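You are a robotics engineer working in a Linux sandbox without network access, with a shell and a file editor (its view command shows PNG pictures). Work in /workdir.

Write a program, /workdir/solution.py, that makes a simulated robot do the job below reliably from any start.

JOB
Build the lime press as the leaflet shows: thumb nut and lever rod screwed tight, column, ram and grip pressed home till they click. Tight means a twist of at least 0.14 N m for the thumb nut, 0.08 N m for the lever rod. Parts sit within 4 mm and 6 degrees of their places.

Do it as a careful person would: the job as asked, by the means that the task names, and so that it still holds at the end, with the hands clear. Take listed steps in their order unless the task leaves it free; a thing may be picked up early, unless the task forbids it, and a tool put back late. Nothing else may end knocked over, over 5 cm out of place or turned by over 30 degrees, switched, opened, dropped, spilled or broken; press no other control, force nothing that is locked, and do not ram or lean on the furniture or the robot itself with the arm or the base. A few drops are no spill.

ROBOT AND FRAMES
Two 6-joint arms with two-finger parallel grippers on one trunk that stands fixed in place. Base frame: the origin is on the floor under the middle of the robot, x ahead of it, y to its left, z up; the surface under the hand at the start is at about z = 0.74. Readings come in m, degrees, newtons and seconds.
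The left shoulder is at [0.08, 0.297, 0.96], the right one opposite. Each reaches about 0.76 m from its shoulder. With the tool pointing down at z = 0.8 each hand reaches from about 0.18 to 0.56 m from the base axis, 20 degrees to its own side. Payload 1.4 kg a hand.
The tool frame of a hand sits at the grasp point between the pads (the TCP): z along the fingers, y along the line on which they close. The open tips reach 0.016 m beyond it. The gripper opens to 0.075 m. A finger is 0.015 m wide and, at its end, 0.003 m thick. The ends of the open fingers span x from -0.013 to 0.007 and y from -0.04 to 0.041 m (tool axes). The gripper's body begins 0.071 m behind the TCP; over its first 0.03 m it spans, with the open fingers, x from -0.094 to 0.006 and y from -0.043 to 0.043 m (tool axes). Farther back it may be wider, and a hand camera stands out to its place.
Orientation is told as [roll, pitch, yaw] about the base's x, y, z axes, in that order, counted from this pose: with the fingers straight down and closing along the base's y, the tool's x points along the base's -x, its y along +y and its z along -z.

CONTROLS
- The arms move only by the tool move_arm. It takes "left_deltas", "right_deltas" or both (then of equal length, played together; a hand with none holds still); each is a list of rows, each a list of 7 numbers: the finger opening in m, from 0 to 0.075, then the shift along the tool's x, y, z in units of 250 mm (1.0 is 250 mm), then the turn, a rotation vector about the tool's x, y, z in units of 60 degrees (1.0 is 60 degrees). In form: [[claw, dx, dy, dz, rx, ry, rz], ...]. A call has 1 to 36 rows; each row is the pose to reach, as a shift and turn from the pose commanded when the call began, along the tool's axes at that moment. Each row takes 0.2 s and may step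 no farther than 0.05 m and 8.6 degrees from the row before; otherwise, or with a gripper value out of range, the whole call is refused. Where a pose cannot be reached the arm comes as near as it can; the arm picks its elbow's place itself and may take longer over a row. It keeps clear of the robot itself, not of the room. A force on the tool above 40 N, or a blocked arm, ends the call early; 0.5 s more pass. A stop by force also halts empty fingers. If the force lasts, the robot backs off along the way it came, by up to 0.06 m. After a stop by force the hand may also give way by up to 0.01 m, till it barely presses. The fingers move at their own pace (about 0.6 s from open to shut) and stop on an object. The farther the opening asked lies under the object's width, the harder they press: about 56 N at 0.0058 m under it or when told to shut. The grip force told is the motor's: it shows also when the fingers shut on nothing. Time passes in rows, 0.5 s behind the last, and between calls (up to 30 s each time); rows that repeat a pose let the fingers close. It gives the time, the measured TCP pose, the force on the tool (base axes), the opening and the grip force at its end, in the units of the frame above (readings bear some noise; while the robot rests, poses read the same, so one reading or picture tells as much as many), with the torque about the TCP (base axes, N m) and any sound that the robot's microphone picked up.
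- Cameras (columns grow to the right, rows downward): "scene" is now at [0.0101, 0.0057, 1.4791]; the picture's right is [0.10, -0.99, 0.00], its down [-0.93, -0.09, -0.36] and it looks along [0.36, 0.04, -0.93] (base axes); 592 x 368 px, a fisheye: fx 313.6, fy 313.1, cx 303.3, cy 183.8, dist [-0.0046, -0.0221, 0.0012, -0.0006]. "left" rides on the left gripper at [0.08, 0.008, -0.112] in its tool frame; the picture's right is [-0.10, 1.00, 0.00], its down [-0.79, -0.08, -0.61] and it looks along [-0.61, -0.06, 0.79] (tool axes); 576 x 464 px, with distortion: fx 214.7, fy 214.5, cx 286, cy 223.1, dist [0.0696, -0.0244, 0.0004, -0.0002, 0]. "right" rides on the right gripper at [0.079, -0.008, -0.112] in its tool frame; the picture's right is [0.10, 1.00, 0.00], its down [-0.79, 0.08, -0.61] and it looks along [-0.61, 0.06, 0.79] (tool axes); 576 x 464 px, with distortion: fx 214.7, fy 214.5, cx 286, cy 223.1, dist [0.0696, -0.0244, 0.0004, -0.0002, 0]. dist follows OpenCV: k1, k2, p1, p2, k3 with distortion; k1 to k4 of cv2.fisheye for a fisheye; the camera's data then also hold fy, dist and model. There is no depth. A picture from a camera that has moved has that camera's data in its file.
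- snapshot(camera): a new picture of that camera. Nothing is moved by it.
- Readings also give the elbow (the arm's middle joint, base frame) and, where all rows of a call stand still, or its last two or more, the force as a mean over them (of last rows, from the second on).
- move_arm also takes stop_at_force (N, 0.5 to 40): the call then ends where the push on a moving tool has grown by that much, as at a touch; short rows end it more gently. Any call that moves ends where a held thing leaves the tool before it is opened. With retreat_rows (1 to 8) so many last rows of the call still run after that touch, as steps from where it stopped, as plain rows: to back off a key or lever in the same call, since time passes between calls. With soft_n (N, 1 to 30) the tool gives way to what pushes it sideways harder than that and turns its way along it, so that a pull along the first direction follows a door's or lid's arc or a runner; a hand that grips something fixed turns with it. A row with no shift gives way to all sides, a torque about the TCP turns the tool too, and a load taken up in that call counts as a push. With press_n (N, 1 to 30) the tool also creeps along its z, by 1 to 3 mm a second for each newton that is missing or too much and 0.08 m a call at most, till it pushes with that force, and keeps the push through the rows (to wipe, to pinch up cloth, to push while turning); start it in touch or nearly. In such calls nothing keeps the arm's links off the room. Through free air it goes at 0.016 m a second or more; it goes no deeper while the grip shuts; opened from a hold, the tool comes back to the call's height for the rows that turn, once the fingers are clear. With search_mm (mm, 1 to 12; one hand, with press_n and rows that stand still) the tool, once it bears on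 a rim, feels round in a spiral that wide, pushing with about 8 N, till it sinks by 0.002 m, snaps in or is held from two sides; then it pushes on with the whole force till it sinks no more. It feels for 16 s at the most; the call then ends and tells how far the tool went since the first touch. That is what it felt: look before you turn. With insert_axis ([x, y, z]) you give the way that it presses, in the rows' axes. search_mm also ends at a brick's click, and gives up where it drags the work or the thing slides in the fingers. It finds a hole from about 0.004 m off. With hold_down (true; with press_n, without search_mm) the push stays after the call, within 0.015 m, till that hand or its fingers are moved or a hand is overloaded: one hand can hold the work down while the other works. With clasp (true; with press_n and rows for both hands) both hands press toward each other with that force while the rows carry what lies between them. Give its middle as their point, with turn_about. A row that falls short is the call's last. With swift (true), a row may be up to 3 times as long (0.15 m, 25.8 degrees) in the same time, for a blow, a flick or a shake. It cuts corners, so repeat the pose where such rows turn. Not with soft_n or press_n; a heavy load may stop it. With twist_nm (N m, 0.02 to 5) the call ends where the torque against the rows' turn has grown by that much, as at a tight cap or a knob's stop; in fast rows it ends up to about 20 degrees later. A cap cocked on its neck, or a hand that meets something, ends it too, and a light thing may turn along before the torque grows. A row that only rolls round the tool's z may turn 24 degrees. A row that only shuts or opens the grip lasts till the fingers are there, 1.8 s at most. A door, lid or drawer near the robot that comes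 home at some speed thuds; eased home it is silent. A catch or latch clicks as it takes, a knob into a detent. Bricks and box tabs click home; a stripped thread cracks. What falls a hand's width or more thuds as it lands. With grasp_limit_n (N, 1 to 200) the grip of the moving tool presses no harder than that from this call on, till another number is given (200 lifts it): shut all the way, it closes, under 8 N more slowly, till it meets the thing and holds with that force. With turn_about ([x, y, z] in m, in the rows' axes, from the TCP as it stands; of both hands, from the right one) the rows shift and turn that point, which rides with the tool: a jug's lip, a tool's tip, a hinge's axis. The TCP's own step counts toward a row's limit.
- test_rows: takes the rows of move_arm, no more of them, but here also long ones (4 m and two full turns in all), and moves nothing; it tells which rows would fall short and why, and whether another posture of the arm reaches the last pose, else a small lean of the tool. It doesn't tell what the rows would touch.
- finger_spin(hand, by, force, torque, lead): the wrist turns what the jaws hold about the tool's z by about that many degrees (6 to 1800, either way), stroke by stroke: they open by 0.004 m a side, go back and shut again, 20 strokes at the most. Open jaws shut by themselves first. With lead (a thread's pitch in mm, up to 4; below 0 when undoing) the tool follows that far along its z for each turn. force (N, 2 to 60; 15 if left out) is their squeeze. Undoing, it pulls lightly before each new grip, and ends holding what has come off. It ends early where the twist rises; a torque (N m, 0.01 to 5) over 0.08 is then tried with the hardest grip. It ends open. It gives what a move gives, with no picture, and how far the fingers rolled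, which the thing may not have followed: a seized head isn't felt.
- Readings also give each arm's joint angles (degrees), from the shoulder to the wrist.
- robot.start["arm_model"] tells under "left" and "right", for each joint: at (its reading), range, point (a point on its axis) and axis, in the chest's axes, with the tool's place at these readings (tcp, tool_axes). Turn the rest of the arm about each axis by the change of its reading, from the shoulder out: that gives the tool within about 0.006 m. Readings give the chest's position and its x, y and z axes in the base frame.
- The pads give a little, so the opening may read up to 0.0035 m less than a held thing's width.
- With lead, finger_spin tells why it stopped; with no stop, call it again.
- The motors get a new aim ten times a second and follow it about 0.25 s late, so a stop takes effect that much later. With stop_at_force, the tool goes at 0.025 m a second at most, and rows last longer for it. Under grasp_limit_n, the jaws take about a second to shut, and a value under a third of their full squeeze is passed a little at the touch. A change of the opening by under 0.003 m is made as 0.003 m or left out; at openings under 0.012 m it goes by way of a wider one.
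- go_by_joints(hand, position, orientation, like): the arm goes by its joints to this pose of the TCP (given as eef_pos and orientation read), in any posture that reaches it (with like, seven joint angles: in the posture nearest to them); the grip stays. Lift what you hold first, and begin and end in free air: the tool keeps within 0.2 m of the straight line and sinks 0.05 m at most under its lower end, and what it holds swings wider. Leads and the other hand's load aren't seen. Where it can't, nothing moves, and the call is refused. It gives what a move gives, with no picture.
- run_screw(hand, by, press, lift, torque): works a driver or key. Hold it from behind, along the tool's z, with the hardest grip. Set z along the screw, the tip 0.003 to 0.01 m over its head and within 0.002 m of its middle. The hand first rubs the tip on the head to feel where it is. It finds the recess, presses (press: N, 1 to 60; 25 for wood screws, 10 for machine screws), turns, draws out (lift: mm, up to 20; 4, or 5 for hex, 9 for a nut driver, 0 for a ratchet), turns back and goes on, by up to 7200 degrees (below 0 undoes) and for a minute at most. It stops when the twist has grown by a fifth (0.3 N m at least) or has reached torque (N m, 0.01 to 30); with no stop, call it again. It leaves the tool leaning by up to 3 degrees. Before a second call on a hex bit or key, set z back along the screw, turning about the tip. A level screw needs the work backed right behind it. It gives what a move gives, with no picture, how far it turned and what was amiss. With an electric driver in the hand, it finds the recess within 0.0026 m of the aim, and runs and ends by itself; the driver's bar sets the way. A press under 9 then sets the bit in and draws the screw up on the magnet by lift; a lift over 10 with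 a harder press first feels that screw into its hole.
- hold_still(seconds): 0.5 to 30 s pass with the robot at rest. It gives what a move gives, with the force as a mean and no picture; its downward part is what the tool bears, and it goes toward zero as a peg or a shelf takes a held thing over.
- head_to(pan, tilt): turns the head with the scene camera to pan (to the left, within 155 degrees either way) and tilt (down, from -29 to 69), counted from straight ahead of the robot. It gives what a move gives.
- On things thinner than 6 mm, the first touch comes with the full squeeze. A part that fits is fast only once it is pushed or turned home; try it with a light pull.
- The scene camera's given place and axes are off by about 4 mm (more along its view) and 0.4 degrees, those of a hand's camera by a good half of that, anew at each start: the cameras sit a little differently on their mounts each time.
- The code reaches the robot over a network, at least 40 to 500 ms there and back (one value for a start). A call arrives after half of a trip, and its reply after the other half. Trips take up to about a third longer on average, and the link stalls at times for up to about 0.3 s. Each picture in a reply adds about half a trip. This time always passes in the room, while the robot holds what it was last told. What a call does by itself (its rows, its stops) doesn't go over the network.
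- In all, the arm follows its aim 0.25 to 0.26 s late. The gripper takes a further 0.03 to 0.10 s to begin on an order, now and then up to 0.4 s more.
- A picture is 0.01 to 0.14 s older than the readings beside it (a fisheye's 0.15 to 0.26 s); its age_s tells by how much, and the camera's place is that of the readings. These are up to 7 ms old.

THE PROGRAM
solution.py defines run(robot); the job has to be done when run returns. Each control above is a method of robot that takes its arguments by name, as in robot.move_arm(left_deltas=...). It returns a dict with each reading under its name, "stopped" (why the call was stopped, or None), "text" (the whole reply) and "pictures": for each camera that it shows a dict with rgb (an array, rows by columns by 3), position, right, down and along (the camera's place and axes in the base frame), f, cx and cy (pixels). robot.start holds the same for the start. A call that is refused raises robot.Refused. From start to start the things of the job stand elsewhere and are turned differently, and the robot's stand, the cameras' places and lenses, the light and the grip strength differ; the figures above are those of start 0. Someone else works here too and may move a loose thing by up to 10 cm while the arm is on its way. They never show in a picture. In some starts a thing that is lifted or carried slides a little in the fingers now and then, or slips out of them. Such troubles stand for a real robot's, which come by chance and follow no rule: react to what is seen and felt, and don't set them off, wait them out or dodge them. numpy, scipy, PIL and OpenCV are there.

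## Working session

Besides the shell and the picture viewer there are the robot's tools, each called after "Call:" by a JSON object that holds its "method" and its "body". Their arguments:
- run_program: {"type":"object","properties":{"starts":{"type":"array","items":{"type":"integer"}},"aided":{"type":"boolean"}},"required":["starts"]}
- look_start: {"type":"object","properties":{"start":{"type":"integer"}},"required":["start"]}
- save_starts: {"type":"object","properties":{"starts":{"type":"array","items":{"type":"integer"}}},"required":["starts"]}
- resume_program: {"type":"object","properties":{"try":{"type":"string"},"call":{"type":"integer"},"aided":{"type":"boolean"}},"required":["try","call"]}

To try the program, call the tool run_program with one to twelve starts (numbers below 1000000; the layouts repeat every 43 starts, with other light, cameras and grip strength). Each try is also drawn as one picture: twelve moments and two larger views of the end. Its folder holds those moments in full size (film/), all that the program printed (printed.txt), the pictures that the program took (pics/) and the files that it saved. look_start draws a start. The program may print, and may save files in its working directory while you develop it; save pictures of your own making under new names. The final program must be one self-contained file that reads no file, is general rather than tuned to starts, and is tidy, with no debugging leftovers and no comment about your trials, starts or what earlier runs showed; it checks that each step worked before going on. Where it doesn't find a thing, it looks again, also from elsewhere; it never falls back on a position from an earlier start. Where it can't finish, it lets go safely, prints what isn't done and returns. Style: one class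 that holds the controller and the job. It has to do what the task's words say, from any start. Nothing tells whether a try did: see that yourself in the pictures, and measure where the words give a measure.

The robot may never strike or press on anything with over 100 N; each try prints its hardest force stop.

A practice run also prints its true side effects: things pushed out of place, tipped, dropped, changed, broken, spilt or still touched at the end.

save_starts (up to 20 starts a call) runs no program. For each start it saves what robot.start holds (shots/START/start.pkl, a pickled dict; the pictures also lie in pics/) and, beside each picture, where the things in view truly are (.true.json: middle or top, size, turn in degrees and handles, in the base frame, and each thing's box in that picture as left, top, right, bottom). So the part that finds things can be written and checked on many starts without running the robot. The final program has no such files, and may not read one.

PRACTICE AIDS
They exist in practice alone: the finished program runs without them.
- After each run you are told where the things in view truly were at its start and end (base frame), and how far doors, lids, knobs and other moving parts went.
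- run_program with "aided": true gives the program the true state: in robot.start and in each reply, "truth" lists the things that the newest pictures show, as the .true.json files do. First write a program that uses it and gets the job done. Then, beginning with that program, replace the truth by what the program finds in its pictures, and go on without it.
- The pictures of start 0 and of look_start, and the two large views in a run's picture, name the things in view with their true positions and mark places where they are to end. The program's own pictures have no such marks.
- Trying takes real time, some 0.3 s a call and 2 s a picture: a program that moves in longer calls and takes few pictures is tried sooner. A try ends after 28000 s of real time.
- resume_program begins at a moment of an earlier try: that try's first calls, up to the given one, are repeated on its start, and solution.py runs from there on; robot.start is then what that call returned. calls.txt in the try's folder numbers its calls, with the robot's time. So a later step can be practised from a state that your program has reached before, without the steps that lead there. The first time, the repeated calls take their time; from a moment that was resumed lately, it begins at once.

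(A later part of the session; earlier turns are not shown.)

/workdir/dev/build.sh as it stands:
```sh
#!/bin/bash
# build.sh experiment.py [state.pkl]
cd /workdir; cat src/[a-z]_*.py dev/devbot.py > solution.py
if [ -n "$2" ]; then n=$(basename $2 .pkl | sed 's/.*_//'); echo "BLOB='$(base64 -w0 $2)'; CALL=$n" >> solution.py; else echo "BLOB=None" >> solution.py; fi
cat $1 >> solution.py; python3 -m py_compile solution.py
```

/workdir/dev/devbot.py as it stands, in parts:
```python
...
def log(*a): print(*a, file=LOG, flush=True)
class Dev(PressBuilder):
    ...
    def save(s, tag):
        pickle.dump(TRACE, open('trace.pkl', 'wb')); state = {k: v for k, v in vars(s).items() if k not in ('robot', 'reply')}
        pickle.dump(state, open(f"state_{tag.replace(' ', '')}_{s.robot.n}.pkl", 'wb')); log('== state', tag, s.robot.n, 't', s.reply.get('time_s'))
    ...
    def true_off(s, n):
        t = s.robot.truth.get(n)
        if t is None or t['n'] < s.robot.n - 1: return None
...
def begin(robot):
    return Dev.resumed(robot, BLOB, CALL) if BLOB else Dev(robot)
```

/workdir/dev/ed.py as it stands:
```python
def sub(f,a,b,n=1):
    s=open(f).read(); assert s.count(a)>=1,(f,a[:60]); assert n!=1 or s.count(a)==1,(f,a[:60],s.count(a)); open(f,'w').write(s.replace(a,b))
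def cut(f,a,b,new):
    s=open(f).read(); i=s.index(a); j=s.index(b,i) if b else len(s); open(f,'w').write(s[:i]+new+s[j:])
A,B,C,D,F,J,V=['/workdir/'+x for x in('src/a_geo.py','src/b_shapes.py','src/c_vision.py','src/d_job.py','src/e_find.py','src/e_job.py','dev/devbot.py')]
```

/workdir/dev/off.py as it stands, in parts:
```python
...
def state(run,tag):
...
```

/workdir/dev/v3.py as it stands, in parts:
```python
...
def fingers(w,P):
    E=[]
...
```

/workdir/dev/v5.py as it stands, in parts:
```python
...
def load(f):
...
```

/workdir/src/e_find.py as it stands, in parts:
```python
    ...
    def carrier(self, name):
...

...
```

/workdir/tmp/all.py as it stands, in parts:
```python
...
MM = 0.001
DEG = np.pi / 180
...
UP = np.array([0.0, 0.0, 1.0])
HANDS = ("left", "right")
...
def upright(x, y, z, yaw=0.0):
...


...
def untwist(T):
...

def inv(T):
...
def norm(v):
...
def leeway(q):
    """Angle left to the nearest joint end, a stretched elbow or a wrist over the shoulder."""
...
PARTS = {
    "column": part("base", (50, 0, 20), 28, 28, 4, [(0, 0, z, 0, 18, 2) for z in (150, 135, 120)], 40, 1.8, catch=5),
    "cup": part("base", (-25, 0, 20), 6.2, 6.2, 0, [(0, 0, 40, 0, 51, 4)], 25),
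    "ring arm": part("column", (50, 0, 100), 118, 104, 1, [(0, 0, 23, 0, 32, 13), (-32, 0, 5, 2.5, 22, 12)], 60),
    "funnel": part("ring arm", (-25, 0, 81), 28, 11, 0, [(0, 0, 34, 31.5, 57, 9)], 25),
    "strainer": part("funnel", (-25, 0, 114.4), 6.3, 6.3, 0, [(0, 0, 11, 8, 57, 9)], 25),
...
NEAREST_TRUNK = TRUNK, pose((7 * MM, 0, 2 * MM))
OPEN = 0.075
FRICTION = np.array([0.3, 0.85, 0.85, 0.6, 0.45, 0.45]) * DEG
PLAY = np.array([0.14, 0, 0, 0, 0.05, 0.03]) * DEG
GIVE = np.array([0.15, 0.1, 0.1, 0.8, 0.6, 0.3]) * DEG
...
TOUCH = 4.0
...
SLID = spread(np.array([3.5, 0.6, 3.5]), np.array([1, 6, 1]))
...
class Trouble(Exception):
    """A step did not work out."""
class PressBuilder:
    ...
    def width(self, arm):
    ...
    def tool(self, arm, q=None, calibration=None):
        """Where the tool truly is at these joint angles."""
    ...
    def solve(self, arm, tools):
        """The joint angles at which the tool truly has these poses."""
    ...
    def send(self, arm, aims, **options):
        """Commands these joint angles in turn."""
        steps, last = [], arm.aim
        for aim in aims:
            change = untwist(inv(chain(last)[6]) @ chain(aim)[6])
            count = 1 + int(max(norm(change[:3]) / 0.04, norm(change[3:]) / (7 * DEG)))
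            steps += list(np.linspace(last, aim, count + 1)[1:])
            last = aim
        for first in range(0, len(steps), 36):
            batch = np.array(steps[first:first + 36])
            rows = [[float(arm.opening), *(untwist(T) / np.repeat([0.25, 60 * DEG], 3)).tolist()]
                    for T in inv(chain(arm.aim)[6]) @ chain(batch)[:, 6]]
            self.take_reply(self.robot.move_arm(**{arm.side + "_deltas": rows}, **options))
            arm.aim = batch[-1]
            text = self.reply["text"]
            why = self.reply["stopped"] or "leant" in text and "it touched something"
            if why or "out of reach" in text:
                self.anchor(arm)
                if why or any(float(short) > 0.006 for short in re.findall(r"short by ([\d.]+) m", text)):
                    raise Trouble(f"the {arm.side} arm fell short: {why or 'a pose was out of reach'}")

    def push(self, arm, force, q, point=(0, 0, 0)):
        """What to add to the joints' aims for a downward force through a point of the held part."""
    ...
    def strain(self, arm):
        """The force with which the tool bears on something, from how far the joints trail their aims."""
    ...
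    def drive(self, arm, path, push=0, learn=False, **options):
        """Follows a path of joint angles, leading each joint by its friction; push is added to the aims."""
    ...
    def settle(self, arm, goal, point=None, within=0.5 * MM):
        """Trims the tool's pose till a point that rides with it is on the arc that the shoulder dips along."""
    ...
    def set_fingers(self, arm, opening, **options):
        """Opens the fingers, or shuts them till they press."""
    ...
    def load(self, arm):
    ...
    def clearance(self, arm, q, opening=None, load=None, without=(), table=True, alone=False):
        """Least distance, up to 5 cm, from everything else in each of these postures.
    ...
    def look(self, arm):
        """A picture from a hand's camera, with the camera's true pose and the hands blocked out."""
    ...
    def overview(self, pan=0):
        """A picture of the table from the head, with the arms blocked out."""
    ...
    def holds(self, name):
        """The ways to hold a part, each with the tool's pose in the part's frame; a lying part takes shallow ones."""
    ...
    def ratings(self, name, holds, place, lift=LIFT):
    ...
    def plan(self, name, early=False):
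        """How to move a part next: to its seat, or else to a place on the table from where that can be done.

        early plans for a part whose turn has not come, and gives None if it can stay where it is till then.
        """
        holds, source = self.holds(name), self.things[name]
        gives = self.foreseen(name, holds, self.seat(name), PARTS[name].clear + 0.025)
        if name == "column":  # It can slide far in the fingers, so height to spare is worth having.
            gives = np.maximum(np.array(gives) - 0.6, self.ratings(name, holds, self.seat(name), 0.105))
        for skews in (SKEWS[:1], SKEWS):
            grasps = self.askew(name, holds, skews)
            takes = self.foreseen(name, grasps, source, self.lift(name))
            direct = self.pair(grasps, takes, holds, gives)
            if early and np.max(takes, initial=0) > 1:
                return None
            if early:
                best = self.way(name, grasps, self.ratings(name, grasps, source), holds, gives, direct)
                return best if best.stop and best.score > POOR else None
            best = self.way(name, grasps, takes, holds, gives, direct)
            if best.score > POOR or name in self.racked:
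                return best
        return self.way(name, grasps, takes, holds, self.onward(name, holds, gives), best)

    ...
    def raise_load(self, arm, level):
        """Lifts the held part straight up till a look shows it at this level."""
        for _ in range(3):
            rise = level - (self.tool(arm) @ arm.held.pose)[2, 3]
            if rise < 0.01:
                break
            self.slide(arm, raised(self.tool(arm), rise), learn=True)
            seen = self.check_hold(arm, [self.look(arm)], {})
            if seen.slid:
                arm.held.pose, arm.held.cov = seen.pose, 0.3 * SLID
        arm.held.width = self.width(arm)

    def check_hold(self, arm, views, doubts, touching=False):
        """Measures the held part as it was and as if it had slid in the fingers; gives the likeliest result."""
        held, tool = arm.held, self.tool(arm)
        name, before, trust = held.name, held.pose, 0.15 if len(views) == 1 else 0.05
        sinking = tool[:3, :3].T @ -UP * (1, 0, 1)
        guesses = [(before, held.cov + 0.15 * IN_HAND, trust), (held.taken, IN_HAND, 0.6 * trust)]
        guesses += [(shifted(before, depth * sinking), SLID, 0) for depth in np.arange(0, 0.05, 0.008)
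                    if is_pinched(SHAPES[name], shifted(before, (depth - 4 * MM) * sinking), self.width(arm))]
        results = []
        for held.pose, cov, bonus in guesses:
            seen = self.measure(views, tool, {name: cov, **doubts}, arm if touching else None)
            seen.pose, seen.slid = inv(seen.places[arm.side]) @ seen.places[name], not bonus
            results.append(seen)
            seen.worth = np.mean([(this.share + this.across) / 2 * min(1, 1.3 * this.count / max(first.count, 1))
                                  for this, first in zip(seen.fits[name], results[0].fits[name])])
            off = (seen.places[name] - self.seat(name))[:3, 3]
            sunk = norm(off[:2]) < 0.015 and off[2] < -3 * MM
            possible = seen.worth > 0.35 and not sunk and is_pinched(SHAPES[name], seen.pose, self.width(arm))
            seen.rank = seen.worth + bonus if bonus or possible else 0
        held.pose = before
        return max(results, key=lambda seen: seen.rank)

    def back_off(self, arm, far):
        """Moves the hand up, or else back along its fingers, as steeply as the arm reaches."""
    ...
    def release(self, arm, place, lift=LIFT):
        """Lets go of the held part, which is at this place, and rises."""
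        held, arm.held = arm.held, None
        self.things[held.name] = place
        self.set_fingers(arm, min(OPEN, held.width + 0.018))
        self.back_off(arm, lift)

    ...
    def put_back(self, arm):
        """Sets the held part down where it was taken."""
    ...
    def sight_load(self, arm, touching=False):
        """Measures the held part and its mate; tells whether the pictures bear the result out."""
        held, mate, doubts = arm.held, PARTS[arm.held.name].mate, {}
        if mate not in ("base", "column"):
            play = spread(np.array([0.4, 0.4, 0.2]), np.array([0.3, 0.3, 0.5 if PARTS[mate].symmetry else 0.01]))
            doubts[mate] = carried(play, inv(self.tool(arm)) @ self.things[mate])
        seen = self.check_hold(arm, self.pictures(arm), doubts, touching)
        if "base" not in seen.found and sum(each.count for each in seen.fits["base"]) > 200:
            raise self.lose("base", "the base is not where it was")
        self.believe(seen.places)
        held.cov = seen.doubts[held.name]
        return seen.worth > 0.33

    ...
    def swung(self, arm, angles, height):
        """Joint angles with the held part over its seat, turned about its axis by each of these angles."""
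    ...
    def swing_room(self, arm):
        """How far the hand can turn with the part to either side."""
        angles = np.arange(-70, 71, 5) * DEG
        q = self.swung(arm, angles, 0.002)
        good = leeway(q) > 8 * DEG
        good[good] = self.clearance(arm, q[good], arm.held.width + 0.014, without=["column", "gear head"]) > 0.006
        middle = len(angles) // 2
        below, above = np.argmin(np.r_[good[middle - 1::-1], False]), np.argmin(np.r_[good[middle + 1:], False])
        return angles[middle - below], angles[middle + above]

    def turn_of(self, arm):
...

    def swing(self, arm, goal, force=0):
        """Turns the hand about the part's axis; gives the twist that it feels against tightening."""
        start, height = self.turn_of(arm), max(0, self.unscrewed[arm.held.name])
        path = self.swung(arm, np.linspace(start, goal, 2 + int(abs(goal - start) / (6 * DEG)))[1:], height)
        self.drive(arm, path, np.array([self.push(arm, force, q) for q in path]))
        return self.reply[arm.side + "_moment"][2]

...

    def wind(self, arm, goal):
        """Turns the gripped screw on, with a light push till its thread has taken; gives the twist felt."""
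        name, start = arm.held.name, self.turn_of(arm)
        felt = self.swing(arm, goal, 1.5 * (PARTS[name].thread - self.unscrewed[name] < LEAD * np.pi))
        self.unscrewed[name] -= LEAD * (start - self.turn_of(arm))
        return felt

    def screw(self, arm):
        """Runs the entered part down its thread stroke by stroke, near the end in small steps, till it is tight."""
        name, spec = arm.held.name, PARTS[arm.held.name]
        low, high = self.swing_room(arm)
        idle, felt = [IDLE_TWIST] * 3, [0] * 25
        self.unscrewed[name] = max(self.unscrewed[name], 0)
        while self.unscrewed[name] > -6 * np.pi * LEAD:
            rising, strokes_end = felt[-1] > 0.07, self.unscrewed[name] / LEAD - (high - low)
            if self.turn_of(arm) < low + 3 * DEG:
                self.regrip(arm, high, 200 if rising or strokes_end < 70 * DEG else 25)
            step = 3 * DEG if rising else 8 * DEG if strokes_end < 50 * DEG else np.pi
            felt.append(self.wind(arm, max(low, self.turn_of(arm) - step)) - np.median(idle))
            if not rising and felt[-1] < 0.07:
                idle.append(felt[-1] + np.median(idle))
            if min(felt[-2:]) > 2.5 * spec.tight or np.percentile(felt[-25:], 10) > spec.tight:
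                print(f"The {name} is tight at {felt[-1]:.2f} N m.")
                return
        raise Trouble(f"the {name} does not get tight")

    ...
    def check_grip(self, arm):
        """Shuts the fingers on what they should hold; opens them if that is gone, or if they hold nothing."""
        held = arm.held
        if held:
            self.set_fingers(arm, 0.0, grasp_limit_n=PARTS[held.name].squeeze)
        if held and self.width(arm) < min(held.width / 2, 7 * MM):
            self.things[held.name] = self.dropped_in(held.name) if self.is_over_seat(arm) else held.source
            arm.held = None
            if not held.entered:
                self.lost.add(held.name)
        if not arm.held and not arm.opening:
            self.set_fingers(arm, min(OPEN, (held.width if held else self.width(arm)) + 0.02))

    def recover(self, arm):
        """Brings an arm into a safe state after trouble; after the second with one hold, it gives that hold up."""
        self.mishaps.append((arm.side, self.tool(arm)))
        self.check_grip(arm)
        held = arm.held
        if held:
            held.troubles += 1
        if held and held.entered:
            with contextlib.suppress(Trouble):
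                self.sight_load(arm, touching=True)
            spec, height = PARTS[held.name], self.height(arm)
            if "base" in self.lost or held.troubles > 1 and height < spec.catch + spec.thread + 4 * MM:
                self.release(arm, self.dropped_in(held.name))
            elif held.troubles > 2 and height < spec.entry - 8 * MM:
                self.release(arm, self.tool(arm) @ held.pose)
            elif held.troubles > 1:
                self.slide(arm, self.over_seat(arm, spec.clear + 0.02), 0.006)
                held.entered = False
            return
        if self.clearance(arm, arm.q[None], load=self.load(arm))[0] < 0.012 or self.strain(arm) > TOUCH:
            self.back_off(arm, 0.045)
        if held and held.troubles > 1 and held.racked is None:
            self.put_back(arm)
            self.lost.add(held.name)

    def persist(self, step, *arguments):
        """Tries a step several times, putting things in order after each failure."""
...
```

```bash
cd /workdir; export OMP_NUM_THREADS=1 OPENBLAS_NUM_THREADS=1; cat > dev/r41.py <<'E'
from off import *
s=state('046_start248','trouble_987'); arm=s.arms['right']; s.reply['right_gripper_width']=0.0092
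print(s.things['base'][:3,3], untwist(arm.held.pose)*U)
seat=s.seat('rod')
for h in (0.02,0.027,0.035,0.043):
    print(h,[int(leeway(s.solve(arm,seat@upright(0,0,h,a*DEG)@inv(arm.held.pose)))/DEG) for a in range(-90,91,15)])
for n in ('rod',):
    s=state('046_start248','ram_956'); holds=s.holds(n)
    for lift in (0.043,0.07,0.09,0.105):
        g=s.ratings(n,holds,s.seat(n),lift)
        for side,r in zip(HANDS,g):
            best={}
            for h,x in zip(holds,r):
                if np.isfinite(x): best[h.kind[1]]=max(best.get(h.kind[1],-9),round(float(x),1))
            print(lift,side,best)
E
python3 dev/r41.py; grep -h -B8 -A14 "HOLD.*rod slid \[2[0-9]\|HOLD.*rod slid \[1[0-9]" runs/0[23]*/log.txt | cut -c1-200 | head -60
```

```text
[0.4  0.08 0.74] [  48.26   -1.49   90.92   77.92 -135.09  -19.52]
0.02 [-57, -57, -57, -57, -2, 1, -57, -57, -57, -57, -57, -57, -57]
0.027 [-57, -57, -57, -57, -57, -57, -57, -57, -57, -57, -57, -57, -57]
0.035 [-57, -57, -57, -57, -57, -57, -57, -57, -57, -57, -57, -57, -57]
0.043 [-57, -57, -57, -57, -57, -57, -57, -57, -57, -57, -57, -57, -57]
0.043 left {-45: 0.3, -38: 0.3, -30: 0.2, -22: 0.2, -12: 0.1, 15: 1.0, 25: 1.7, 35: 1.6, 45: 1.5, 55: 1.3, 65: 1.2, 78: 0.7, 90: 0.0}
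0.043 right {-45: 0.3, -38: 0.3, -30: 0.4, 25: 1.1, 35: 1.4, 45: 1.3, 55: 1.3, 65: 1.1, 78: 0.9, 90: 0.8}
0.07 left {-45: 0.1, -38: 0.0, -30: -0.0, -22: -0.1, 25: 1.5, 35: 1.6, 45: 1.5, 55: 1.3, 65: 1.2, 78: 0.7, 90: 0.0}
0.07 right {-45: 0.3, -38: 0.3, -30: 0.1, 35: 1.4, 45: 1.3, 55: 1.2, 65: 1.1, 78: 0.9, 90: 0.8}
0.09 left {-45: -0.1, -38: -0.2, -30: -0.2, -22: -3.7, 25: 1.3, 35: 1.6, 45: 1.5, 55: 1.3, 65: 1.2, 78: 0.7, 90: 0.0}
0.09 right {-45: 0.3, -38: 0.2, 35: 1.3, 45: 1.3, 55: 1.2, 65: 1.1, 78: 0.9, 90: 0.8}
0.105 left {-45: -0.3, -38: -0.3, -30: -5.0, 25: 1.1, 35: 1.6, 45: 1.5, 55: 1.3, 65: 1.2, 78: 0.7, 90: 0.0}
0.105 right {-45: 0.2, 35: 1.1, 45: 1.3, 55: 1.2, 65: 1.1, 78: 0.9, 90: 0.8}
   part 470 rod error [-0.2 -1.6 -1.4] -> [-0.4 -1.1 -1.4] P0/0 ho53/370 ro44/95
!!! trouble 478 the fingers do not get round the rod
== state trouble 478 t 1351.6
   search holder 479 [-0.5 -2.2 -0.5]
== state search 479 t 1353.9
   found [-0.1 -1.6 -0.0]old tilt 0 true tilt 0 holder~0.41 holder~0.41 holder~0.41 holder~0.16 holder~0.14 holder~0.34
--- rod  right (0, 35, 0) score 4.2 stop None cpu 0.2 t 1402.9
   part 493 rod error [1.6 -1.3 -1.3] -> [-1.5 -1.6 -0.6] P0/0 ho41/299 ro56/110
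   HOLD 504 1 rod slid [18.2 0.4 42.5 -0.2 -8.2 0.1] error [8.6 -0.7 -4.1] 1 ba0/0 ro57/99 worth 0.52
   HOLD 506 1 rod same [0.1 0.1 -0.1 0.1 -0.3 -0.0] error [8.3 -1.0 -4.1] 1 ba0/0 ro53/99 worth 0.47
#### fetched rod
   press 0 520 [19.1 -339.6 -165.9 -1.0 3.0 -30.1] F [-6.7, 2.1, -1.4] w 0.0092
   put down 522 rod
#### fetch only grip
--- grip  right (0, 90, 0) score 4.0 stop None cpu 0.3 t 1454.8
   part 524 grip error [0.8 -1.6 -0.4] -> [-0.8 -1.6 -0.5] P0/0 gr78/89 P0/0 gr42/82
!!! trouble 534 INJECTED lift grip z 68
== state trouble 534 t 1476.1
   search grip 536 [-21.8 -27.6 -0.5]
== state search 536 t 1479.7
   found [0.0 -2.2 -2.6] tilt 85 true tilt 87 grip~0.19 grip~0.00 grip~0.21 grip~0.72 grip~0.16 grip~0.18 grip~0.09 grip~0.13 grip~0.10 grip~0.15
--- grip  right (1, 120, 0) score 2.8 stop [347.0 78.2 85.4 85.4] cpu 4.4 t 1528.2
   part 550 grip error [0.0 -2.2 -2.6] -> [0.6 -2.5 -2.3] P0/0 gr78/78 P0/0 gr32/67
--
   swing -3 h -3.63 [0.6 2.1 0.3 0.9 -1.2 -1.9] M 0.03 [4.1, 0.7, -1.6] w 0.015 [-2.0 1.0 -1.3] yaw 252 tilt 178
   swing -10 h -3.66 [1.3 2.3 0.6 0.8 -1.1 -9.4] M 0.00 [3.9, 0.7, -1.2] w 0.015 [-1.0 1.0 -1.3] yaw 244 tilt 178
   swing 12 h -3.69 [0.1 1.2 -0.2 0.5 -1.4 12.8] M 0.02 [4.3, 1.9, -1.8] w 0.015 [-2.0 0.0 -1.3] yaw 237 tilt 178
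   swing 5 h -3.71 [0.5 2.0 0.2 0.9 -1.1 5.4] M 0.07 [4.8, 0.4, 0.8] w 0.015 [-1.0 1.0 -0.3] yaw 229 tilt 179
   swing -3 h -3.74 [1.1 1.8 0.3 0.5 -0.9 -2.3] M 0.02 [4.1, 0.1, -0.2] w 0.015 [-1.0 1.0 -1.3] yaw 222 tilt 179
   swing -10 h -3.77 [0.5 1.8 0.3 0.7 -0.9 -9.7] M 0.05 [3.0, 0.7, -0.3] w 0.015 [-1.0 1.0 -1.3] yaw 214 tilt 179
!!! trouble 1336 the rod does not get tight
== state trouble 1336 t 2652.2
   HOLD 1339 2 rod slid [14.3 0.4 10.3 -0.2 -12.9 -0.2] error [3.8 9.8 -12.6] 179 ba36/335 ba41/365 ro54/110 ro36/52 ge52/290 ge43/305 worth 0.43
   load 1339 touch est [8.4 21.2 -12.4 12.8 -5.6 -9.1] true [-1.0 1.0 -1.3] yaw 214 tilt 179 ba36/335 ba41/365 ro54/110 ro36/52 ge52/290 ge43/305 worth 0.43
--- rod  left (0, 45, 0) score 4.4 stop None cpu 0.2 t 2660.1
   part 1345 rod error [1.1 0.1 0.1] -> [5.9 -2.3 2.9] P44/482 ro32/115
== state rodin 1350 t 2681.6
   lowered 1350 [4.6 -2.1 1.6 -0.8 -0.8 0.6] F [-1.0, 1.2, 0.8] w 0.0152
   swing -8 h -0.03 [4.0 -2.3 2.6 -0.3 -2.3 -7.2] M 0.05 [1.0, -0.6, 1.0] w 0.0152 [-3.0 0.0 -1.3] yaw 206 tilt 176
   swing -15 h -0.05 [3.7 -2.7 2.6 0.0 -2.2 -14.7] M 0.06 [5.1, -3.5, 2.0] w 0.0152 [-3.0 0.0 -1.3] yaw 198 tilt 176
   swing -23 h -0.08 [3.0 -2.9 2.4 0.0 -2.0 -22.5] M 0.05 [-1.6, -0.1, -0.7] w 0.0152 [-3.0 1.0 -1.3] yaw 191 tilt 176
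   swing -31 h -0.11 [2.3 -3.1 3.2 0.0 -2.2 -30.6] M 0.04 [-2.0, 0.5, -1.5] w 0.0152 [-3.0 1.0 -0.3] yaw 183 tilt 176
   swing -39 h -0.14 [1.8 -3.4 3.7 -0.0 -2.4 -38.5] M 0.03 [-4.1, 0.8, -1.8] w 0.0152 [-3.0 1.0 0.7] yaw 175 tilt 176
   swing -47 h -0.16 [1.2 -3.6 3.3 0.0 -1.9 -46.4] M 0.02 [-3.9, 1.9, -3.1] w 0.0152 [-3.0 2.0 -0.3] yaw 167 tilt 176
   swing -55 h -0.19 [0.4 -3.8 2.7 0.3 -2.0 -54.6] M 0.05 [-5.3, 0.9, -3.1] w 0.0152 [-3.0 2.0 -0.3] yaw 159 tilt 176
   swing -63 h -0.22 [-0.5 -3.9 2.6 0.2 -1.7 -62.9] M 0.05 [-6.7, 2.0, -3.1] w 0.0152 [-3.0 2.0 -0.3] yaw 150 tilt 176
   swing -70 h -0.25 [-1.1 -3.7 2.3 0.1 -1.7 -70.1] M 0.06 [-6.6, 1.5, -2.7] w 0.0152 [-2.0 2.0 -0.3] yaw 143 tilt 177
```

```bash
cd /workdir; grep -h "^--- rod" runs/0[34]*/log.txt | awk '{print $3,$5}' | sort | uniq -c
cat > dev/e55.py <<'E'
from ed import *
sub(D,'''        steps, last = [], arm.aim
''','''        if not np.isfinite(aims).all():
            raise Trouble(f"the {arm.side} arm cannot reach that far")
        steps, last = [], arm.aim
''')
sub(J,'''        if name == "column":  # It can slide far in the fingers, so height to spare is worth having.
''','''        if name in ("column", "rod"):  # These can slide far in the fingers, so height to spare is worth having.
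''')
sub(J,'''            seen = self.check_hold(arm, [self.look(arm)], {})
            if seen.slid:
                arm.held.pose, arm.held.cov = seen.pose, 0.3 * SLID
        arm.held.width = self.width(arm)
''','''            self.review_hold(arm)

    def review_hold(self, arm):
        """Sees by the hand's own camera whether the part has slid in the fingers."""
        seen = self.check_hold(arm, [self.look(arm)], {})
        if seen.slid:
            arm.held.pose, arm.held.cov = seen.pose, 0.3 * SLID
        arm.held.width = self.width(arm)
''')
sub(J,'''        sinking = tool[:3, :3].T @ -UP * (1, 0, 1)
''','''        if self.width(arm) < held.width - 4 * MM:
            trust = -0.05
        sinking = tool[:3, :3].T @ -UP * (1, 0, 1)
''')
sub(J,'np.arange(0, 0.05, 0.008)','np.arange(0, 0.06, 0.008)')
sub(J,'''        held.cov = seen.doubts[held.name]
        return''','''        held.cov, held.width = seen.doubts[held.name], min(held.width, self.width(arm)) if seen.slid else held.width
        return''')
cut(J,'    def swing(self, arm, goal, force=0):','    def wind(','''    def screw_height(self, arm):
        """How high over its seat a screw is held; open fingers keep higher, clear of what it is screwed to."""
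        return max(0, self.unscrewed[arm.held.name]) + (2.5 * MM if arm.opening else 0)

    def swing(self, arm, goal, force=0):
        """Turns the hand about the part's axis; gives the twist that it feels against tightening."""
        start = self.turn_of(arm)
        angles = np.linspace(start, goal, 2 + int(abs(goal - start) / (6 * DEG)))[1:]
        path = self.swung(arm, angles, self.screw_height(arm))
        self.drive(arm, path, np.array([self.push(arm, force, q) for q in path]))
        return self.reply[arm.side + "_moment"][2]

    def has_screw(self, arm):
        """Whether the fingers are shut on the screw, and on nothing beside it."""
        return arm.held.width - 3.5 * MM < self.width(arm) < PARTS[arm.held.name].grasps[0, 4] + 1.7 * MM

    def regrip(self, arm, angle, squeeze):
        """Lets go of a screw, turns back and takes it anew."""
        self.set_fingers(arm, arm.held.width + LOOSENED)
        self.swing(arm, angle)
        goal = self.tool(arm, self.swung(arm, [angle], self.screw_height(arm))[0])
        if norm(self.tool(arm)[:3, 3] - goal[:3, 3]) > 2 * MM:
            bias = arm.bias.copy()
            self.settle(arm, goal, within=1.2 * MM)
            arm.bias = bias
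        self.set_fingers(arm, 0.0, grasp_limit_n=squeeze)
        if not self.has_screw(arm):
            raise Trouble(f"the fingers lost the {arm.held.name}")

''')
sub(J,'''        good[good] = self.clearance(arm, q[good], arm.held.width + 0.014, without=["column", "gear head"]) > 0.006''',
'''        good[good] = self.clearance(arm, q[good], arm.held.width + LOOSENED, without=["column", "gear head"]) > 0.006''')
sub(J,'''            if self.turn_of(arm) < low + 3 * DEG:
''','''            if self.turn_of(arm) < low + 3 * DEG or not self.has_screw(arm):
''')
sub(J,'min(OPEN, held.width + 0.018)','min(OPEN, held.width + LOOSENED)')
sub(D,'OPEN = 0.075\n','OPEN = 0.075\nLOOSENED = 0.018\n')
sub(J,'''        if self.clearance(arm, arm.q[None], load=self.load(arm))[0] < 0.012 or self.strain(arm) > TOUCH:
            self.back_off(arm, 0.045)
        if held and held.troubles > 1 and held.racked is None:
            self.put_back(arm)
            self.lost.add(held.name)
''','''        if held:
            self.review_hold(arm)
        if self.clearance(arm, arm.q[None], load=self.load(arm))[0] < 0.012 or self.strain(arm) > TOUCH:
            with contextlib.suppress(Trouble):
                self.back_off(arm, 0.045)
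        if held and held.troubles > (1 if held.racked is None else 2):
            self.put_back(arm)
            self.lost.add(self.carrier(held.name))
''')
E
cd dev; python3 e55.py; cd ..; cat src/e_find.py
```

```text
      3 left 35,
      5 left 45,
      3 left 55,
      1 right 105,
     26 right 25,
      1 right 270,
     51 right 35,
      7 right 45,
      4 right 55,
      6 right 65,
      2 right 78,

    # -------------------------------------------------------------- finding things

    def overview(self, pan=0):
        """A picture of the table from the head, with the arms blocked out."""
        if abs(self.reply["head pan, tilt"] - np.array([pan, 58])).max() > 1:
            self.take_reply(self.robot.head_to(pan=pan, tilt=58))
            self.take_reply(self.robot.hold_still(seconds=0.5))
        view = make_view(self.robot.snapshot(camera="scene")["pictures"]["scene"])
        for arm in self.arms.values():
            block_out_hand(view, self.tool(arm), self.width(arm))
        return view

    def traces(self, view, name):
        """The open table in a picture, and the patches of a thing's material on it that nothing else explains."""
        known, material = set(self.things) - set(self.group(name)) - self.lost, MATERIAL[name]
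        shown = open_table(view, self.bench, [*self.bodies(known), (TRUNK, np.eye(4))])
        if shown.mean() < 0.03:
            return 0 * shown, []
        masks = materials(view, self.bench)
        if name in self.handled:
            distinct = masks[material] & ((material != "steel") | ~masks["black"])
            shown |= distinct & open_table(view, self.bench,
                                           [*self.bodies(known - BACKDROPS[material]), (TRUNK, np.eye(4))])
        return shown, patches(masks[material] & shown)

    def stands(self, name):
        """The things that a fallen part may rest against."""
        return self.bodies({"base", "holder"} - self.lost if name in PARTS else ())

    def is_on_table(self, name, T):
        """Whether a thing at this pose rests on nothing but the table."""
        points = apply(T, SHAPES[name].skin)
        return points[:, 2].min() < TABLE + 7 * MM and least_gap(points[None], 0, self.stands(name))[0] > 4 * MM

    def guesses(self, view, name):
        """The poses in which a thing best explains its traces; if it was handled, toppled ones too."""
        form, symmetry = SHAPES[name], PARTS[name].symmetry if name in PARTS else 1
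        rests = resting_poses(form, symmetry)
        usual = rests[name == "grip"]
        rests = rests if name in self.handled else [usual]
        (shown, traces), found = self.traces(view, name), []
        for patch, rest in itertools.product(traces, rests):
            span = 360 if abs(rest[2, 2]) < 0.99 else 360 // symmetry if symmetry else 1
            odds = UPTURNED.get(name, 0) * (rest[2, 2] < -0.5) - 0.1 * (rest is not usual)
            trials = [(*overlay(view, patch, shown, form, upright(0, 0, 0, yaw * DEG) @ rest, MATERIAL[name]), yaw)
                      for yaw in range(0, span, 10)]
            for _ in range(3 if rest is usual else 12):
                overlap, T, yaw = max(trials, key=lambda trial: trial[0], default=(0, None, 0))
                if overlap + odds > 0.25 and (name != "holder" or T[:3, 0] @ (T - self.bench)[:3, 3] > 0):
                    found.append(Record(overlap=overlap + odds, odds=odds, pose=T))
                    leaning = propped(form, T, view.pose[:3, 3], self.stands(name)) if name in self.handled else None
                    if leaning is not None:
                        found.append(Record(overlap=overlap + odds, odds=odds - 0.1, pose=leaning))
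                trials = [trial for trial in trials if abs(wrap(trial[2] - yaw, span)) > 25]
        return sorted(found, key=lambda guess: -guess.overlap)[:12 * len(rests)]

    def resting_doubt(self, name, T, mm):
        """Covariance for a thing that can only shift and turn on the table, or else lean where it rests."""
        spins = name not in PARTS or PARTS[name].symmetry or abs(T[2, 2]) < 0.99
        rise, lean = (0.1, 0.01) if self.is_on_table(name, T) else (0.7 * mm, mm)
        return spread(np.array([mm, mm, rise]), np.array([lean, lean, 1.5 * mm if spins else 0.01]))

    def confirm(self, name, T, views):
        """Refines a pose in the hand pictures that show it best; gives it with the share of its edges found."""
        form, others = SHAPES[name], [*self.bodies(set(self.things) - set(self.group(name))), NEAREST_TRUNK]
        rays = [view.pose[:3, 3] - apply(T, form.middle) for view in views]
        worth = [len(visible_edges(view, [(form, T)], others)) * abs(ray[2]) ** 0.5 / norm(ray) ** 1.5
                 for view, ray in zip(views, rays)]
        cov, shares = self.resting_doubt(name, T, 6), []
        for k in np.argsort(worth)[::-1][:4]:
            frame, prior = pose(apply(T, form.middle)), cov + spread(1.3, 0.1)
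            bodies = [(SHAPES[each], T @ at) for each, at in self.group(name).items()]
            seen = fit(views[k], bodies, frame, prior, others)
            if seen.count >= 30:
                gain = cov @ np.linalg.inv(prior)
                T = nudged(T, frame, gain @ seen.step)
                cov = cov - gain @ (prior - np.linalg.inv(seen.info + np.linalg.inv(prior))) @ gain.T
                shares.append(seen.share)
        return Record(pose=T, share=sum(shares) / max(len(shares), min(2, len(views))))

    def best_guess(self, name, guesses, views):
        """The guess that edges and traces in the hand pictures bear out best; its pose is None if none is good."""
        best, form, material = Record(score=0.6, pose=None, sure=False), SHAPES[name], MATERIAL[name]
        traces = [(view, *self.traces(view, name)) for view in views]
        for guess in guesses if views else ():
            seen = self.confirm(name, guess.pose, views)
            cover = np.clip(coverage(traces, form, seen.pose, material), min(guess.overlap, 0.6), 0.9)
            seen.score = seen.share + 0.5 * cover + 0.3 * guess.odds
            seen.sure = seen.share + 0.5 * cover > SURE[material]
            points = apply(seen.pose, form.skin)
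            gap = points[:, 2].min() - TABLE
            if gap < 7 * MM:
                gap = min(gap, least_gap(points[None], 0, self.stands(name))[0])
            if not seen.sure:
                others = self.bodies(set(LOOSE) - {name, "holder", *self.built, *self.lost})
                gap = min(gap, least_gap(apply(seen.pose, form.middle)[None, None], 5 * MM, others)[0])
            if seen.score > best.score and seen.share > 0.22 and cover > 0.35 and gap > -5 * MM:
                best = seen
        return best

    def group(self, name):
        """The things that move along with this one, and their places on it."""
        return {name: np.eye(4), **{"holder": self.racked, "base": self.built}.get(name, {})}

    def carrier(self, name):
        return "holder" if name in self.racked else name

    def lose(self, name, why):
        """Notes that a thing has to be searched for; gives the trouble to raise."""
        self.lost.add(self.carrier(name))
        return Trouble(why)

    def note(self, name, T):
        """Records where a thing is, if that is known."""
        if T is not None:
            self.things.update({each: T @ at for each, at in self.group(name).items()})

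    def survey(self):
        """Finds the base, calibrates both arms on it and finds all the parts."""
        for arm in self.arms.values():
            self.find_fingers(arm, self.robot.start["pictures"][arm.side])
            self.anchor(arm)
            self.slide(arm, tool_pose((*self.tool(arm)[:2, 3], 1.05), 0, 30 * DEG), 0.03)
        for arm in self.arms.values():
            self.park(arm)
        for pan in (0, 15, -15):
            view = self.overview(pan)
            base = find_base(view)
            if base is not None:
                break
        else:
            raise Trouble("the base is nowhere to be seen")
        self.bench = self.things["base"] = base
        self.note("leaflet", find_leaflet(view, base))
        for guess in self.guesses(view, "holder")[:1]:
            self.note("holder", guess.pose)
        self.clutter, pictures = [(NEIGHBOURS, base), (shape([box(400, 450, 0, 40, 140, 40)]), base)], []
        for arm in self.arms.values():
            pictures += self.calibrate(arm)
            self.park(arm)
        view = self.overview(pan)
        for name in LOOSE:
            best = self.best_guess(name, self.guesses(view, name), pictures)
            self.note(name, best.pose)
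            if not best.sure:
                self.persist(self.search, name)
        self.clutter.pop()

    def peek(self, point):
        """Pictures of a point from each free hand that gets there."""
        views = []
        for arm in (arm for arm in self.arms.values() if not arm.held):
            choices = self.viewpoints(arm, point, (0.24, 0.3, 0.38), (-15, 0, 15, 30, 45, 60))
            eyes = (self.tool(arm, choices) @ arm.mount)[:, :3, 3] - point if len(choices) else np.zeros((0, 3))
            for k in np.argsort(-eyes[:, 2] / norm(eyes) ** 2)[:3]:
                try:
                    arm.opening = OPEN
                    self.travel(arm, self.tool(arm, choices[k]))
                except Trouble:
                    continue
                views.append(self.look(arm))
                self.park(arm)
                break
        return views

    def haunts(self, name, unlikely):
        """Where a lost thing may be apart from the bare table: at its last place, in the holder or in its seat."""
        places = [self.things[name]] if name in self.things else []
        if name in IN_HOLDER:
            places.append(self.things["holder"] @ IN_HOLDER[name])
        if unlikely and name in PARTS and len(self.built) == list(PARTS).index(name):
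            places.append(self.dropped_in(name))
        return [Record(overlap=0.4 if self.is_on_table(name, T) else 0.55, odds=0, pose=T) for T in places]

    def leads(self, name, guesses, visited):
        """The spots that guesses point to, the likeliest first, unless they or enough others were visited."""
        spots = [apply(guess.pose, SHAPES[name].middle) for guess in sorted(guesses, key=lambda guess: -guess.overlap)]
        return [spot for spot in spots if len(visited) < 6 and all(norm(spot - other) > 0.08 for other in visited)]

    def search(self, name):
        """Looks for a thing from the head, then from near by at each likely spot, and at last all over the table.

        A doubtful find ends the search, unless the last one for this thing was doubtful too.
        """
        for arm in self.arms.values():
            self.park(arm)
        best, middle, content = self.best_guess(name, [], []), SHAPES[name].middle, False
        for pan in (0, 12, -12):
            guesses, hints, visited = self.guesses(self.overview(pan), name) + self.haunts(name, pan != 0), [], []
            sweep = list(apply(self.bench, [(x, 0.3 * np.sign(pan), 0) for x in (0.1, -0.15)]))
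            while not best.sure:
                leads = self.leads(name, guesses + hints, visited)
                if not leads and (content or not sweep):
                    break
                visited.append(leads[0] if leads else sweep.pop())
                views = self.peek(visited[-1])
                fresh = [guess for view in views for guess in self.guesses(view, name)]
                hints += fresh
                near = [guess for guess in guesses + fresh if norm(apply(guess.pose, middle) - visited[-1]) < 0.2]
                best = max(best, self.best_guess(name, near, views), key=lambda guess: guess.score)
                content = best.sure or best.pose is not None and name not in self.doubtful
            if content:
                break
        if best.pose is None:
            self.lost |= {each for each in LOOSE if MATERIAL[each] == MATERIAL[name]} - set(self.built)
            raise Trouble(f"the {name} is nowhere to be seen")
        self.doubtful = self.doubtful - {name} if best.sure else self.doubtful | {name}
        self.note(name, best.pose)
        self.lost.discard(name)
        if name in IN_HOLDER and norm((self.things["holder"] @ IN_HOLDER[name] - best.pose)[:3, 3]) < 0.012:
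            self.racked[name] = inv(self.things["holder"]) @ best.pose

    def sight_part(self, arm, name):
        """Measures a resting part and the hand from close by; asks less where searches keep finding the part."""
        view, loose = self.look(arm), self.carrier(name)
        T, tries = self.things[loose], []
        frame = pose(apply(T, SHAPES[loose].middle))
        doubts = {loose: self.resting_doubt(loose, T, 4) + spread(np.array([0, 0, 1.5]), 0.3)}
        play = spread(np.array([1, 1, 0.3]), 1.5 if name in self.handled else 0.3)
        doubts.setdefault(name, carried(play, inv(frame) @ self.things[name]))
        for turn in (0, 30, -30) if name == "sleeve" else (0, 180) if tilt_of(T) > 1 else (0,):
            self.note(loose, nudged(T, frame, np.r_[np.zeros(5), turn * DEG]))
            tries.append(self.measure([view], frame, doubts))
            tries[-1].odds = -0.08 * (turn == 180)
        self.note(loose, T)
        witness = loose if tries[0].fits[loose][0].count > 60 else name
        seen = max(tries, key=lambda seen: seen.fits[witness][0].share + seen.odds)
        returns = sum(norm((tool - frame)[:3, 3]) < 0.13 for _, tool in self.mishaps)
        if seen.fits[witness][0].share < RECOGNISED[MATERIAL[witness]] * np.clip(1.1 - 0.1 * returns, 0.7, 1):
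            raise self.lose(name, f"the {loose} is not where it was")
        self.believe(seen.places)
```

```bash
cd /workdir; cat > dev/e56.py <<'E'
from ed import *
sub(J,'''            self.lost.add(self.carrier(held.name))
''','''            self.racked.pop(held.name, None)
            self.lost.add(held.name)
''')
E
cd dev; python3 e56.py; cd ..
cat > dev/x18.py <<'E'
def run(robot):
    s = begin(robot)
    try:
        try: raise Trouble('resumed')
        except Trouble:
            for arm in s.arms.values(): s.recover(arm)
        for name in PARTS: s.persist(s.install, name)
    except Exception: log(traceback.format_exc()); print('CRASH')
    for arm in s.arms.values(): s.persist(s.leave, arm)
    print('built', len(s.built)); s.save('end'); s.overview(); log('END', s.reply['time_s'], {n: s.true_off(n) for n in PARTS})
E
dev/final.sh; dev/build.sh dev/x18.py runs/046_start248/state_trouble_968.pkl
```

```text
lines 2267 longest 119
once ['__init__', 'run']
never loaded ['__init__', '_', 'run']
fields never read set()
```

Call:
{"method": "resume_program", "body": {"try": "046_start248", "call": 968, "aided": true}}

```text
start 248: the program ran to its end; ended at 3011 s after 354 calls; force stops 0; side effects: none; picture: runs/047_start248/film.png
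truly, at the start (base frame, m): juice cup middle [0.252, 0.201, 0.767], turned 125.0 degrees; ring arm middle [0.479, 0.274, 0.757], turned -112.0 degrees; funnel middle [0.5, -0.203, 0.784], turned -92.0 degrees; strainer cone middle [0.401, 0.445, 0.752], turned 140.0 degrees; pressing dome middle [0.386, -0.23, 0.76], turned -121.0 degrees; spacer sleeve middle [0.182, 0.174, 0.759], turned -178.0 degrees; gear head middle [0.268, 0.402, 0.756], turned -59.0 degrees; square column middle [0.502, -0.137, 0.853], turned -92.0 degrees; thumb nut middle [0.335, -0.089, 0.749], turned 60.0 degrees; ram middle [0.498, -0.257, 0.797], turned -92.0 degrees; lever rod middle [0.497, -0.297, 0.803], turned -92.0 degrees; lever grip middle [0.224, 0.105, 0.752], turned -39.0 degrees; parts holder middle [0.5, -0.209, 0.767], turned -92.0 degrees; press base middle [0.395, 0.08, 0.764], turned -90.0 degrees; crank middle [0.449, 0.668, 0.762], turned -82.0 degrees
truly, at the end (base frame, m): juice cup middle [0.37, 0.08, 0.787], turned -52.0 degrees; ring arm middle [0.399, 0.08, 0.856], turned -90.0 degrees; strainer cone middle [0.371, 0.08, 0.867], turned 77.0 degrees; pressing dome middle [0.371, 0.081, 0.878], turned 80.0 degrees; spacer sleeve middle [0.445, 0.08, 0.893], turned 90.0 degrees; gear head middle [0.409, 0.069, 0.927], turned -90.0 degrees; square column middle [0.445, 0.08, 0.859], turned -90.0 degrees; thumb nut middle [0.445, 0.08, 0.954], turned -64.0 degrees; ram middle [0.37, 0.08, 0.929], turned 2.0 degrees; lever rod middle [0.404, 0.053, 0.973], turned 9.0 degrees; lever grip middle [0.403, 0.052, 1.007], turned -128.0 degrees; crank middle [0.449, 0.668, 0.762], turned -82.0 degrees; bearing block middle [0.45, 0.775, 0.752], turned -84.0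 degrees; steel comb middle [0.549, 0.653, 0.781], turned -90.0 degrees
Trouble: the fingers lost the rod
Trouble: the fingers missed the rod
The rod is tight at 0.26 N m.
built 12
```

```bash
cd /workdir; cut -c1-210 runs/047_start248/log.txt | awk 'NR<50 || /!!!|---|tight|seated/'
```

```text
!!! trouble 968 resumed
== state trouble 968 t 2207.8
   HOLD 970 1 rod slid [-9.1 1.2 -8.3 -1.7 -0.8 0.9] error [4.4 -2.5 66.5] 1 ba0/0 ro59/28 worth 0.52
   HOLD 974 2 rod same [-0.0 -0.0 -0.0 0.0 -0.0 -0.0] error [-4.2 6.7 65.1] 7 ba44/395 ba40/430 ro44/21 ro33/19 ge52/314 ge41/308 worth 0.40
   load 974  est [11.7 -7.0 42.9 -0.8 -3.4 -0.7] true [13.0 -13.0 -22.3] yaw 71 tilt 7 ba44/395 ba40/430 ro44/21 ro33/19 ge52/314 ge41/308 worth 0.40
   HOLD 977 2 rod same [4.2 0.1 1.2 -0.0 1.0 -0.0] error [-7.6 3.2 61.6] 8 ba47/380 ba39/431 ro57/19 ro43/39 ge54/305 ge41/308 worth 0.48
   load 977  est [10.8 -6.4 33.5 -0.6 -4.0 -1.8] true [15.0 -9.0 -28.3] yaw 70 tilt 8 ba47/380 ba39/431 ro57/19 ro43/39 ge54/305 ge41/308 worth 0.48
   probe 980 [12.9 -7.1 30.9 -0.4 -4.8 -2.0] F [0.7, -2.3, 4.9] w 0.0092
   press 3.5 981 [13.2 -7.8 30.8 -0.6 -4.8 -2.0] F [-0.1, -1.3, 3.5] w 0.0092
   stir 982 [11.4 -5.1 30.6 0.1 -4.5 -1.8] F [1.8, -4.4, 4.0] w 0.0092
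   press 3.5 983 [12.0 -6.0 30.4 -0.1 -4.6 -2.0] F [0.5, -0.8, 3.0] w 0.0092
   HOLD 985 2 rod slid [2.8 -0.0 1.3 0.0 -0.9 -0.0] error [-8.4 2.3 59.0] 8 ba48/369 ba41/431 ro51/19 ro61/28 ge55/297 ge42/309 worth 0.49
   load 985 touch est [12.2 -6.1 28.9 0.7 -5.3 -2.3] true [16.0 -9.0 -30.3] yaw 70 tilt 8 ba48/369 ba41/431 ro51/19 ro61/28 ge55/297 ge42/309 worth 0.49
   HOLD 988 2 rod same [-0.5 0.6 -1.6 -0.8 -0.7 0.4] error [-8.4 2.4 61.0] 7 ba45/362 ba41/431 ro38/46 ro53/33 ge54/298 ge42/308 worth 0.43
   load 988  est [11.3 -4.8 30.9 1.1 -4.4 -1.8] true [16.0 -8.0 -30.3] yaw 70 tilt 7 ba45/362 ba41/431 ro38/46 ro53/33 ge54/298 ge42/308 worth 0.43
   probe 991 [12.5 -5.7 30.1 0.6 -4.6 -1.9] F [-0.5, -3.7, 4.0] w 0.0092
   press 3.5 992 [12.9 -5.9 30.1 0.5 -4.6 -1.9] F [1.2, 0.8, 5.3] w 0.0092
   stir 993 [11.2 -3.6 29.8 0.8 -4.4 -1.5] F [-0.9, -6.0, 1.0] w 0.0092
   press 3.5 994 [11.9 -3.9 29.8 0.7 -4.6 -1.6] F [0.7, -0.4, 4.9] w 0.0092
   HOLD 996 2 rod slid [31.2 -2.7 53.4 2.4 -6.9 -1.6] error [2.3 1.7 -0.3] 7 ba47/357 ba39/431 ro56/105 ro33/63 ge56/273 ge41/309 worth 0.47
   load 996 touch est [28.1 -3.2 -29.5 3.7 -11.5 -1.3] true [16.0 -8.0 -30.3] yaw 71 tilt 7 ba47/357 ba39/431 ro56/105 ro33/63 ge56/273 ge41/309 worth 0.47
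== state rodin 996 t 2274.7
   lowered 996 [28.1 -3.2 -29.5 3.7 -11.5 -1.3] F [0.7, -0.4, 4.9] w 0.0092
   swing -20 h 2.43 [6.3 -10.5 -1.7 -0.7 -2.7 -20.6] M 0.04 [6.0, 4.2, 5.0] w 0.0092 [10.0 -5.0 -2.3] yaw 46 tilt 7
   >> 999 ['heard: thud']
!!! trouble 1001 the fingers lost the rod
== state trouble 1001 t 2289.9
--- rod  left (0, 35, 0) score 4.7 stop None cpu 0.4 t 2292.3
   part 1007 rod error [-61.8 80.9 226.4] -> [-61.8 80.9 226.4] P47/308 ro24/115
!!! trouble 1013 the fingers missed the rod
== state trouble 1013 t 2315.0
   search rod 1014 None
== state search 1014 t 2316.3
   found [1.2 -3.9 -0.0] tilt 90 true tilt 90 rod~0.00 rod~0.00 rod~0.00 rod~0.00 rod~0.00 rod~0.00 rod~0.00 rod~0.00 rod~0.00 rod~0.00
--- rod  right (1, 285, 0) score 2.3 stop [256.4 -27.8 90.0 90.0] cpu 2.8 t 2566.0
   part 1069 rod error [1.2 -3.9 -0.0] -> [0.9 0.2 -0.2] P59/277 ro55/130 P59/277 ro39/136
   press 0 1093 [-150.9 -81.4 -177.5 46.5 80.8 -47.2] F [-0.6, 0.5, -1.1] w 0.0151
   put down 1095 rod
--- rod  right (1, 78, 0) score 3.8 stop None cpu 0.8 t 2623.1
   part 1098 rod error [1.2 0.4 0.0] -> [0.6 -1.6 -0.4] P58/281 ro43/139 P58/281 ro40/132
   load 1108  est [-0.9 -0.6 45.2 0.7 -1.6 -0.2] true [-3.0 -1.0 42.7] yaw 99 tilt 2 ba43/199 ba36/342 ro45/108 ro59/114 ge55/299 ge53/295 worth 0.48
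   load 1111  est [-1.5 -1.3 25.7 1.1 -1.9 0.2] true [-3.0 -2.0 23.7] yaw 99 tilt 2 ba43/296 ba40/339 ro46/108 ro57/112 ge50/273 ge54/295 worth 0.47
   probe 1114 [0.1 -1.0 11.9 0.8 -1.3 0.4] F [-1.2, 0.4, 1.1] w 0.0151
   stir 1115 [-0.2 -1.5 4.9 -0.0 -1.2 -0.2] F [1.7, 0.5, -0.3] w 0.0151
== state rodin 1115 t 2681.8
   lowered 1118 [0.5 -1.0 3.1 0.9 -1.6 0.2] F [-1.9, 0.0, 4.0] w 0.0151
   swing -10 h 2.40 [0.5 -0.6 4.3 1.3 -1.6 -9.3] M 0.03 [2.8, -0.1, 0.8] w 0.0151 [-1.0 -1.0 1.7] yaw 90 tilt 2
   swing -10 h 2.28 [0.4 -1.0 3.1 1.0 -1.4 -9.3] M 0.00 [2.9, -0.5, 0.7] w 0.0154 [-1.0 -1.0 1.7] yaw 55 tilt 2
   swing -10 h 2.16 [0.3 -1.6 1.1 0.9 -1.4 -9.4] M 0.04 [3.8, -0.3, 1.0] w 0.0154 [-1.0 0.0 2.7] yaw 20 tilt 1
   swing tight
   tight 1280 -0.23 0.3
   seated rod True [1.4 -0.4 0.1 1.2 -1.9 -0.0] true [-1.0 -1.0 -0.3] yaw 99 tilt 2 P53/468 ro54/110 P42/313 ro45/104 P53/468 ro52/120 P42/308 ro39/102
--- grip  right (0, 65, 0) score 4.2 stop None cpu 0.5 t 2921.1
   seated grip True [-1.5 -1.5 0.6 0.9 -1.5 -0.0] true [-2.0 -2.0 -0.3] yaw -38 tilt 2 P50/268 gr79/84 P43/350 gr75/75 P51/261 gr79/84 P44/353 gr74/75
```

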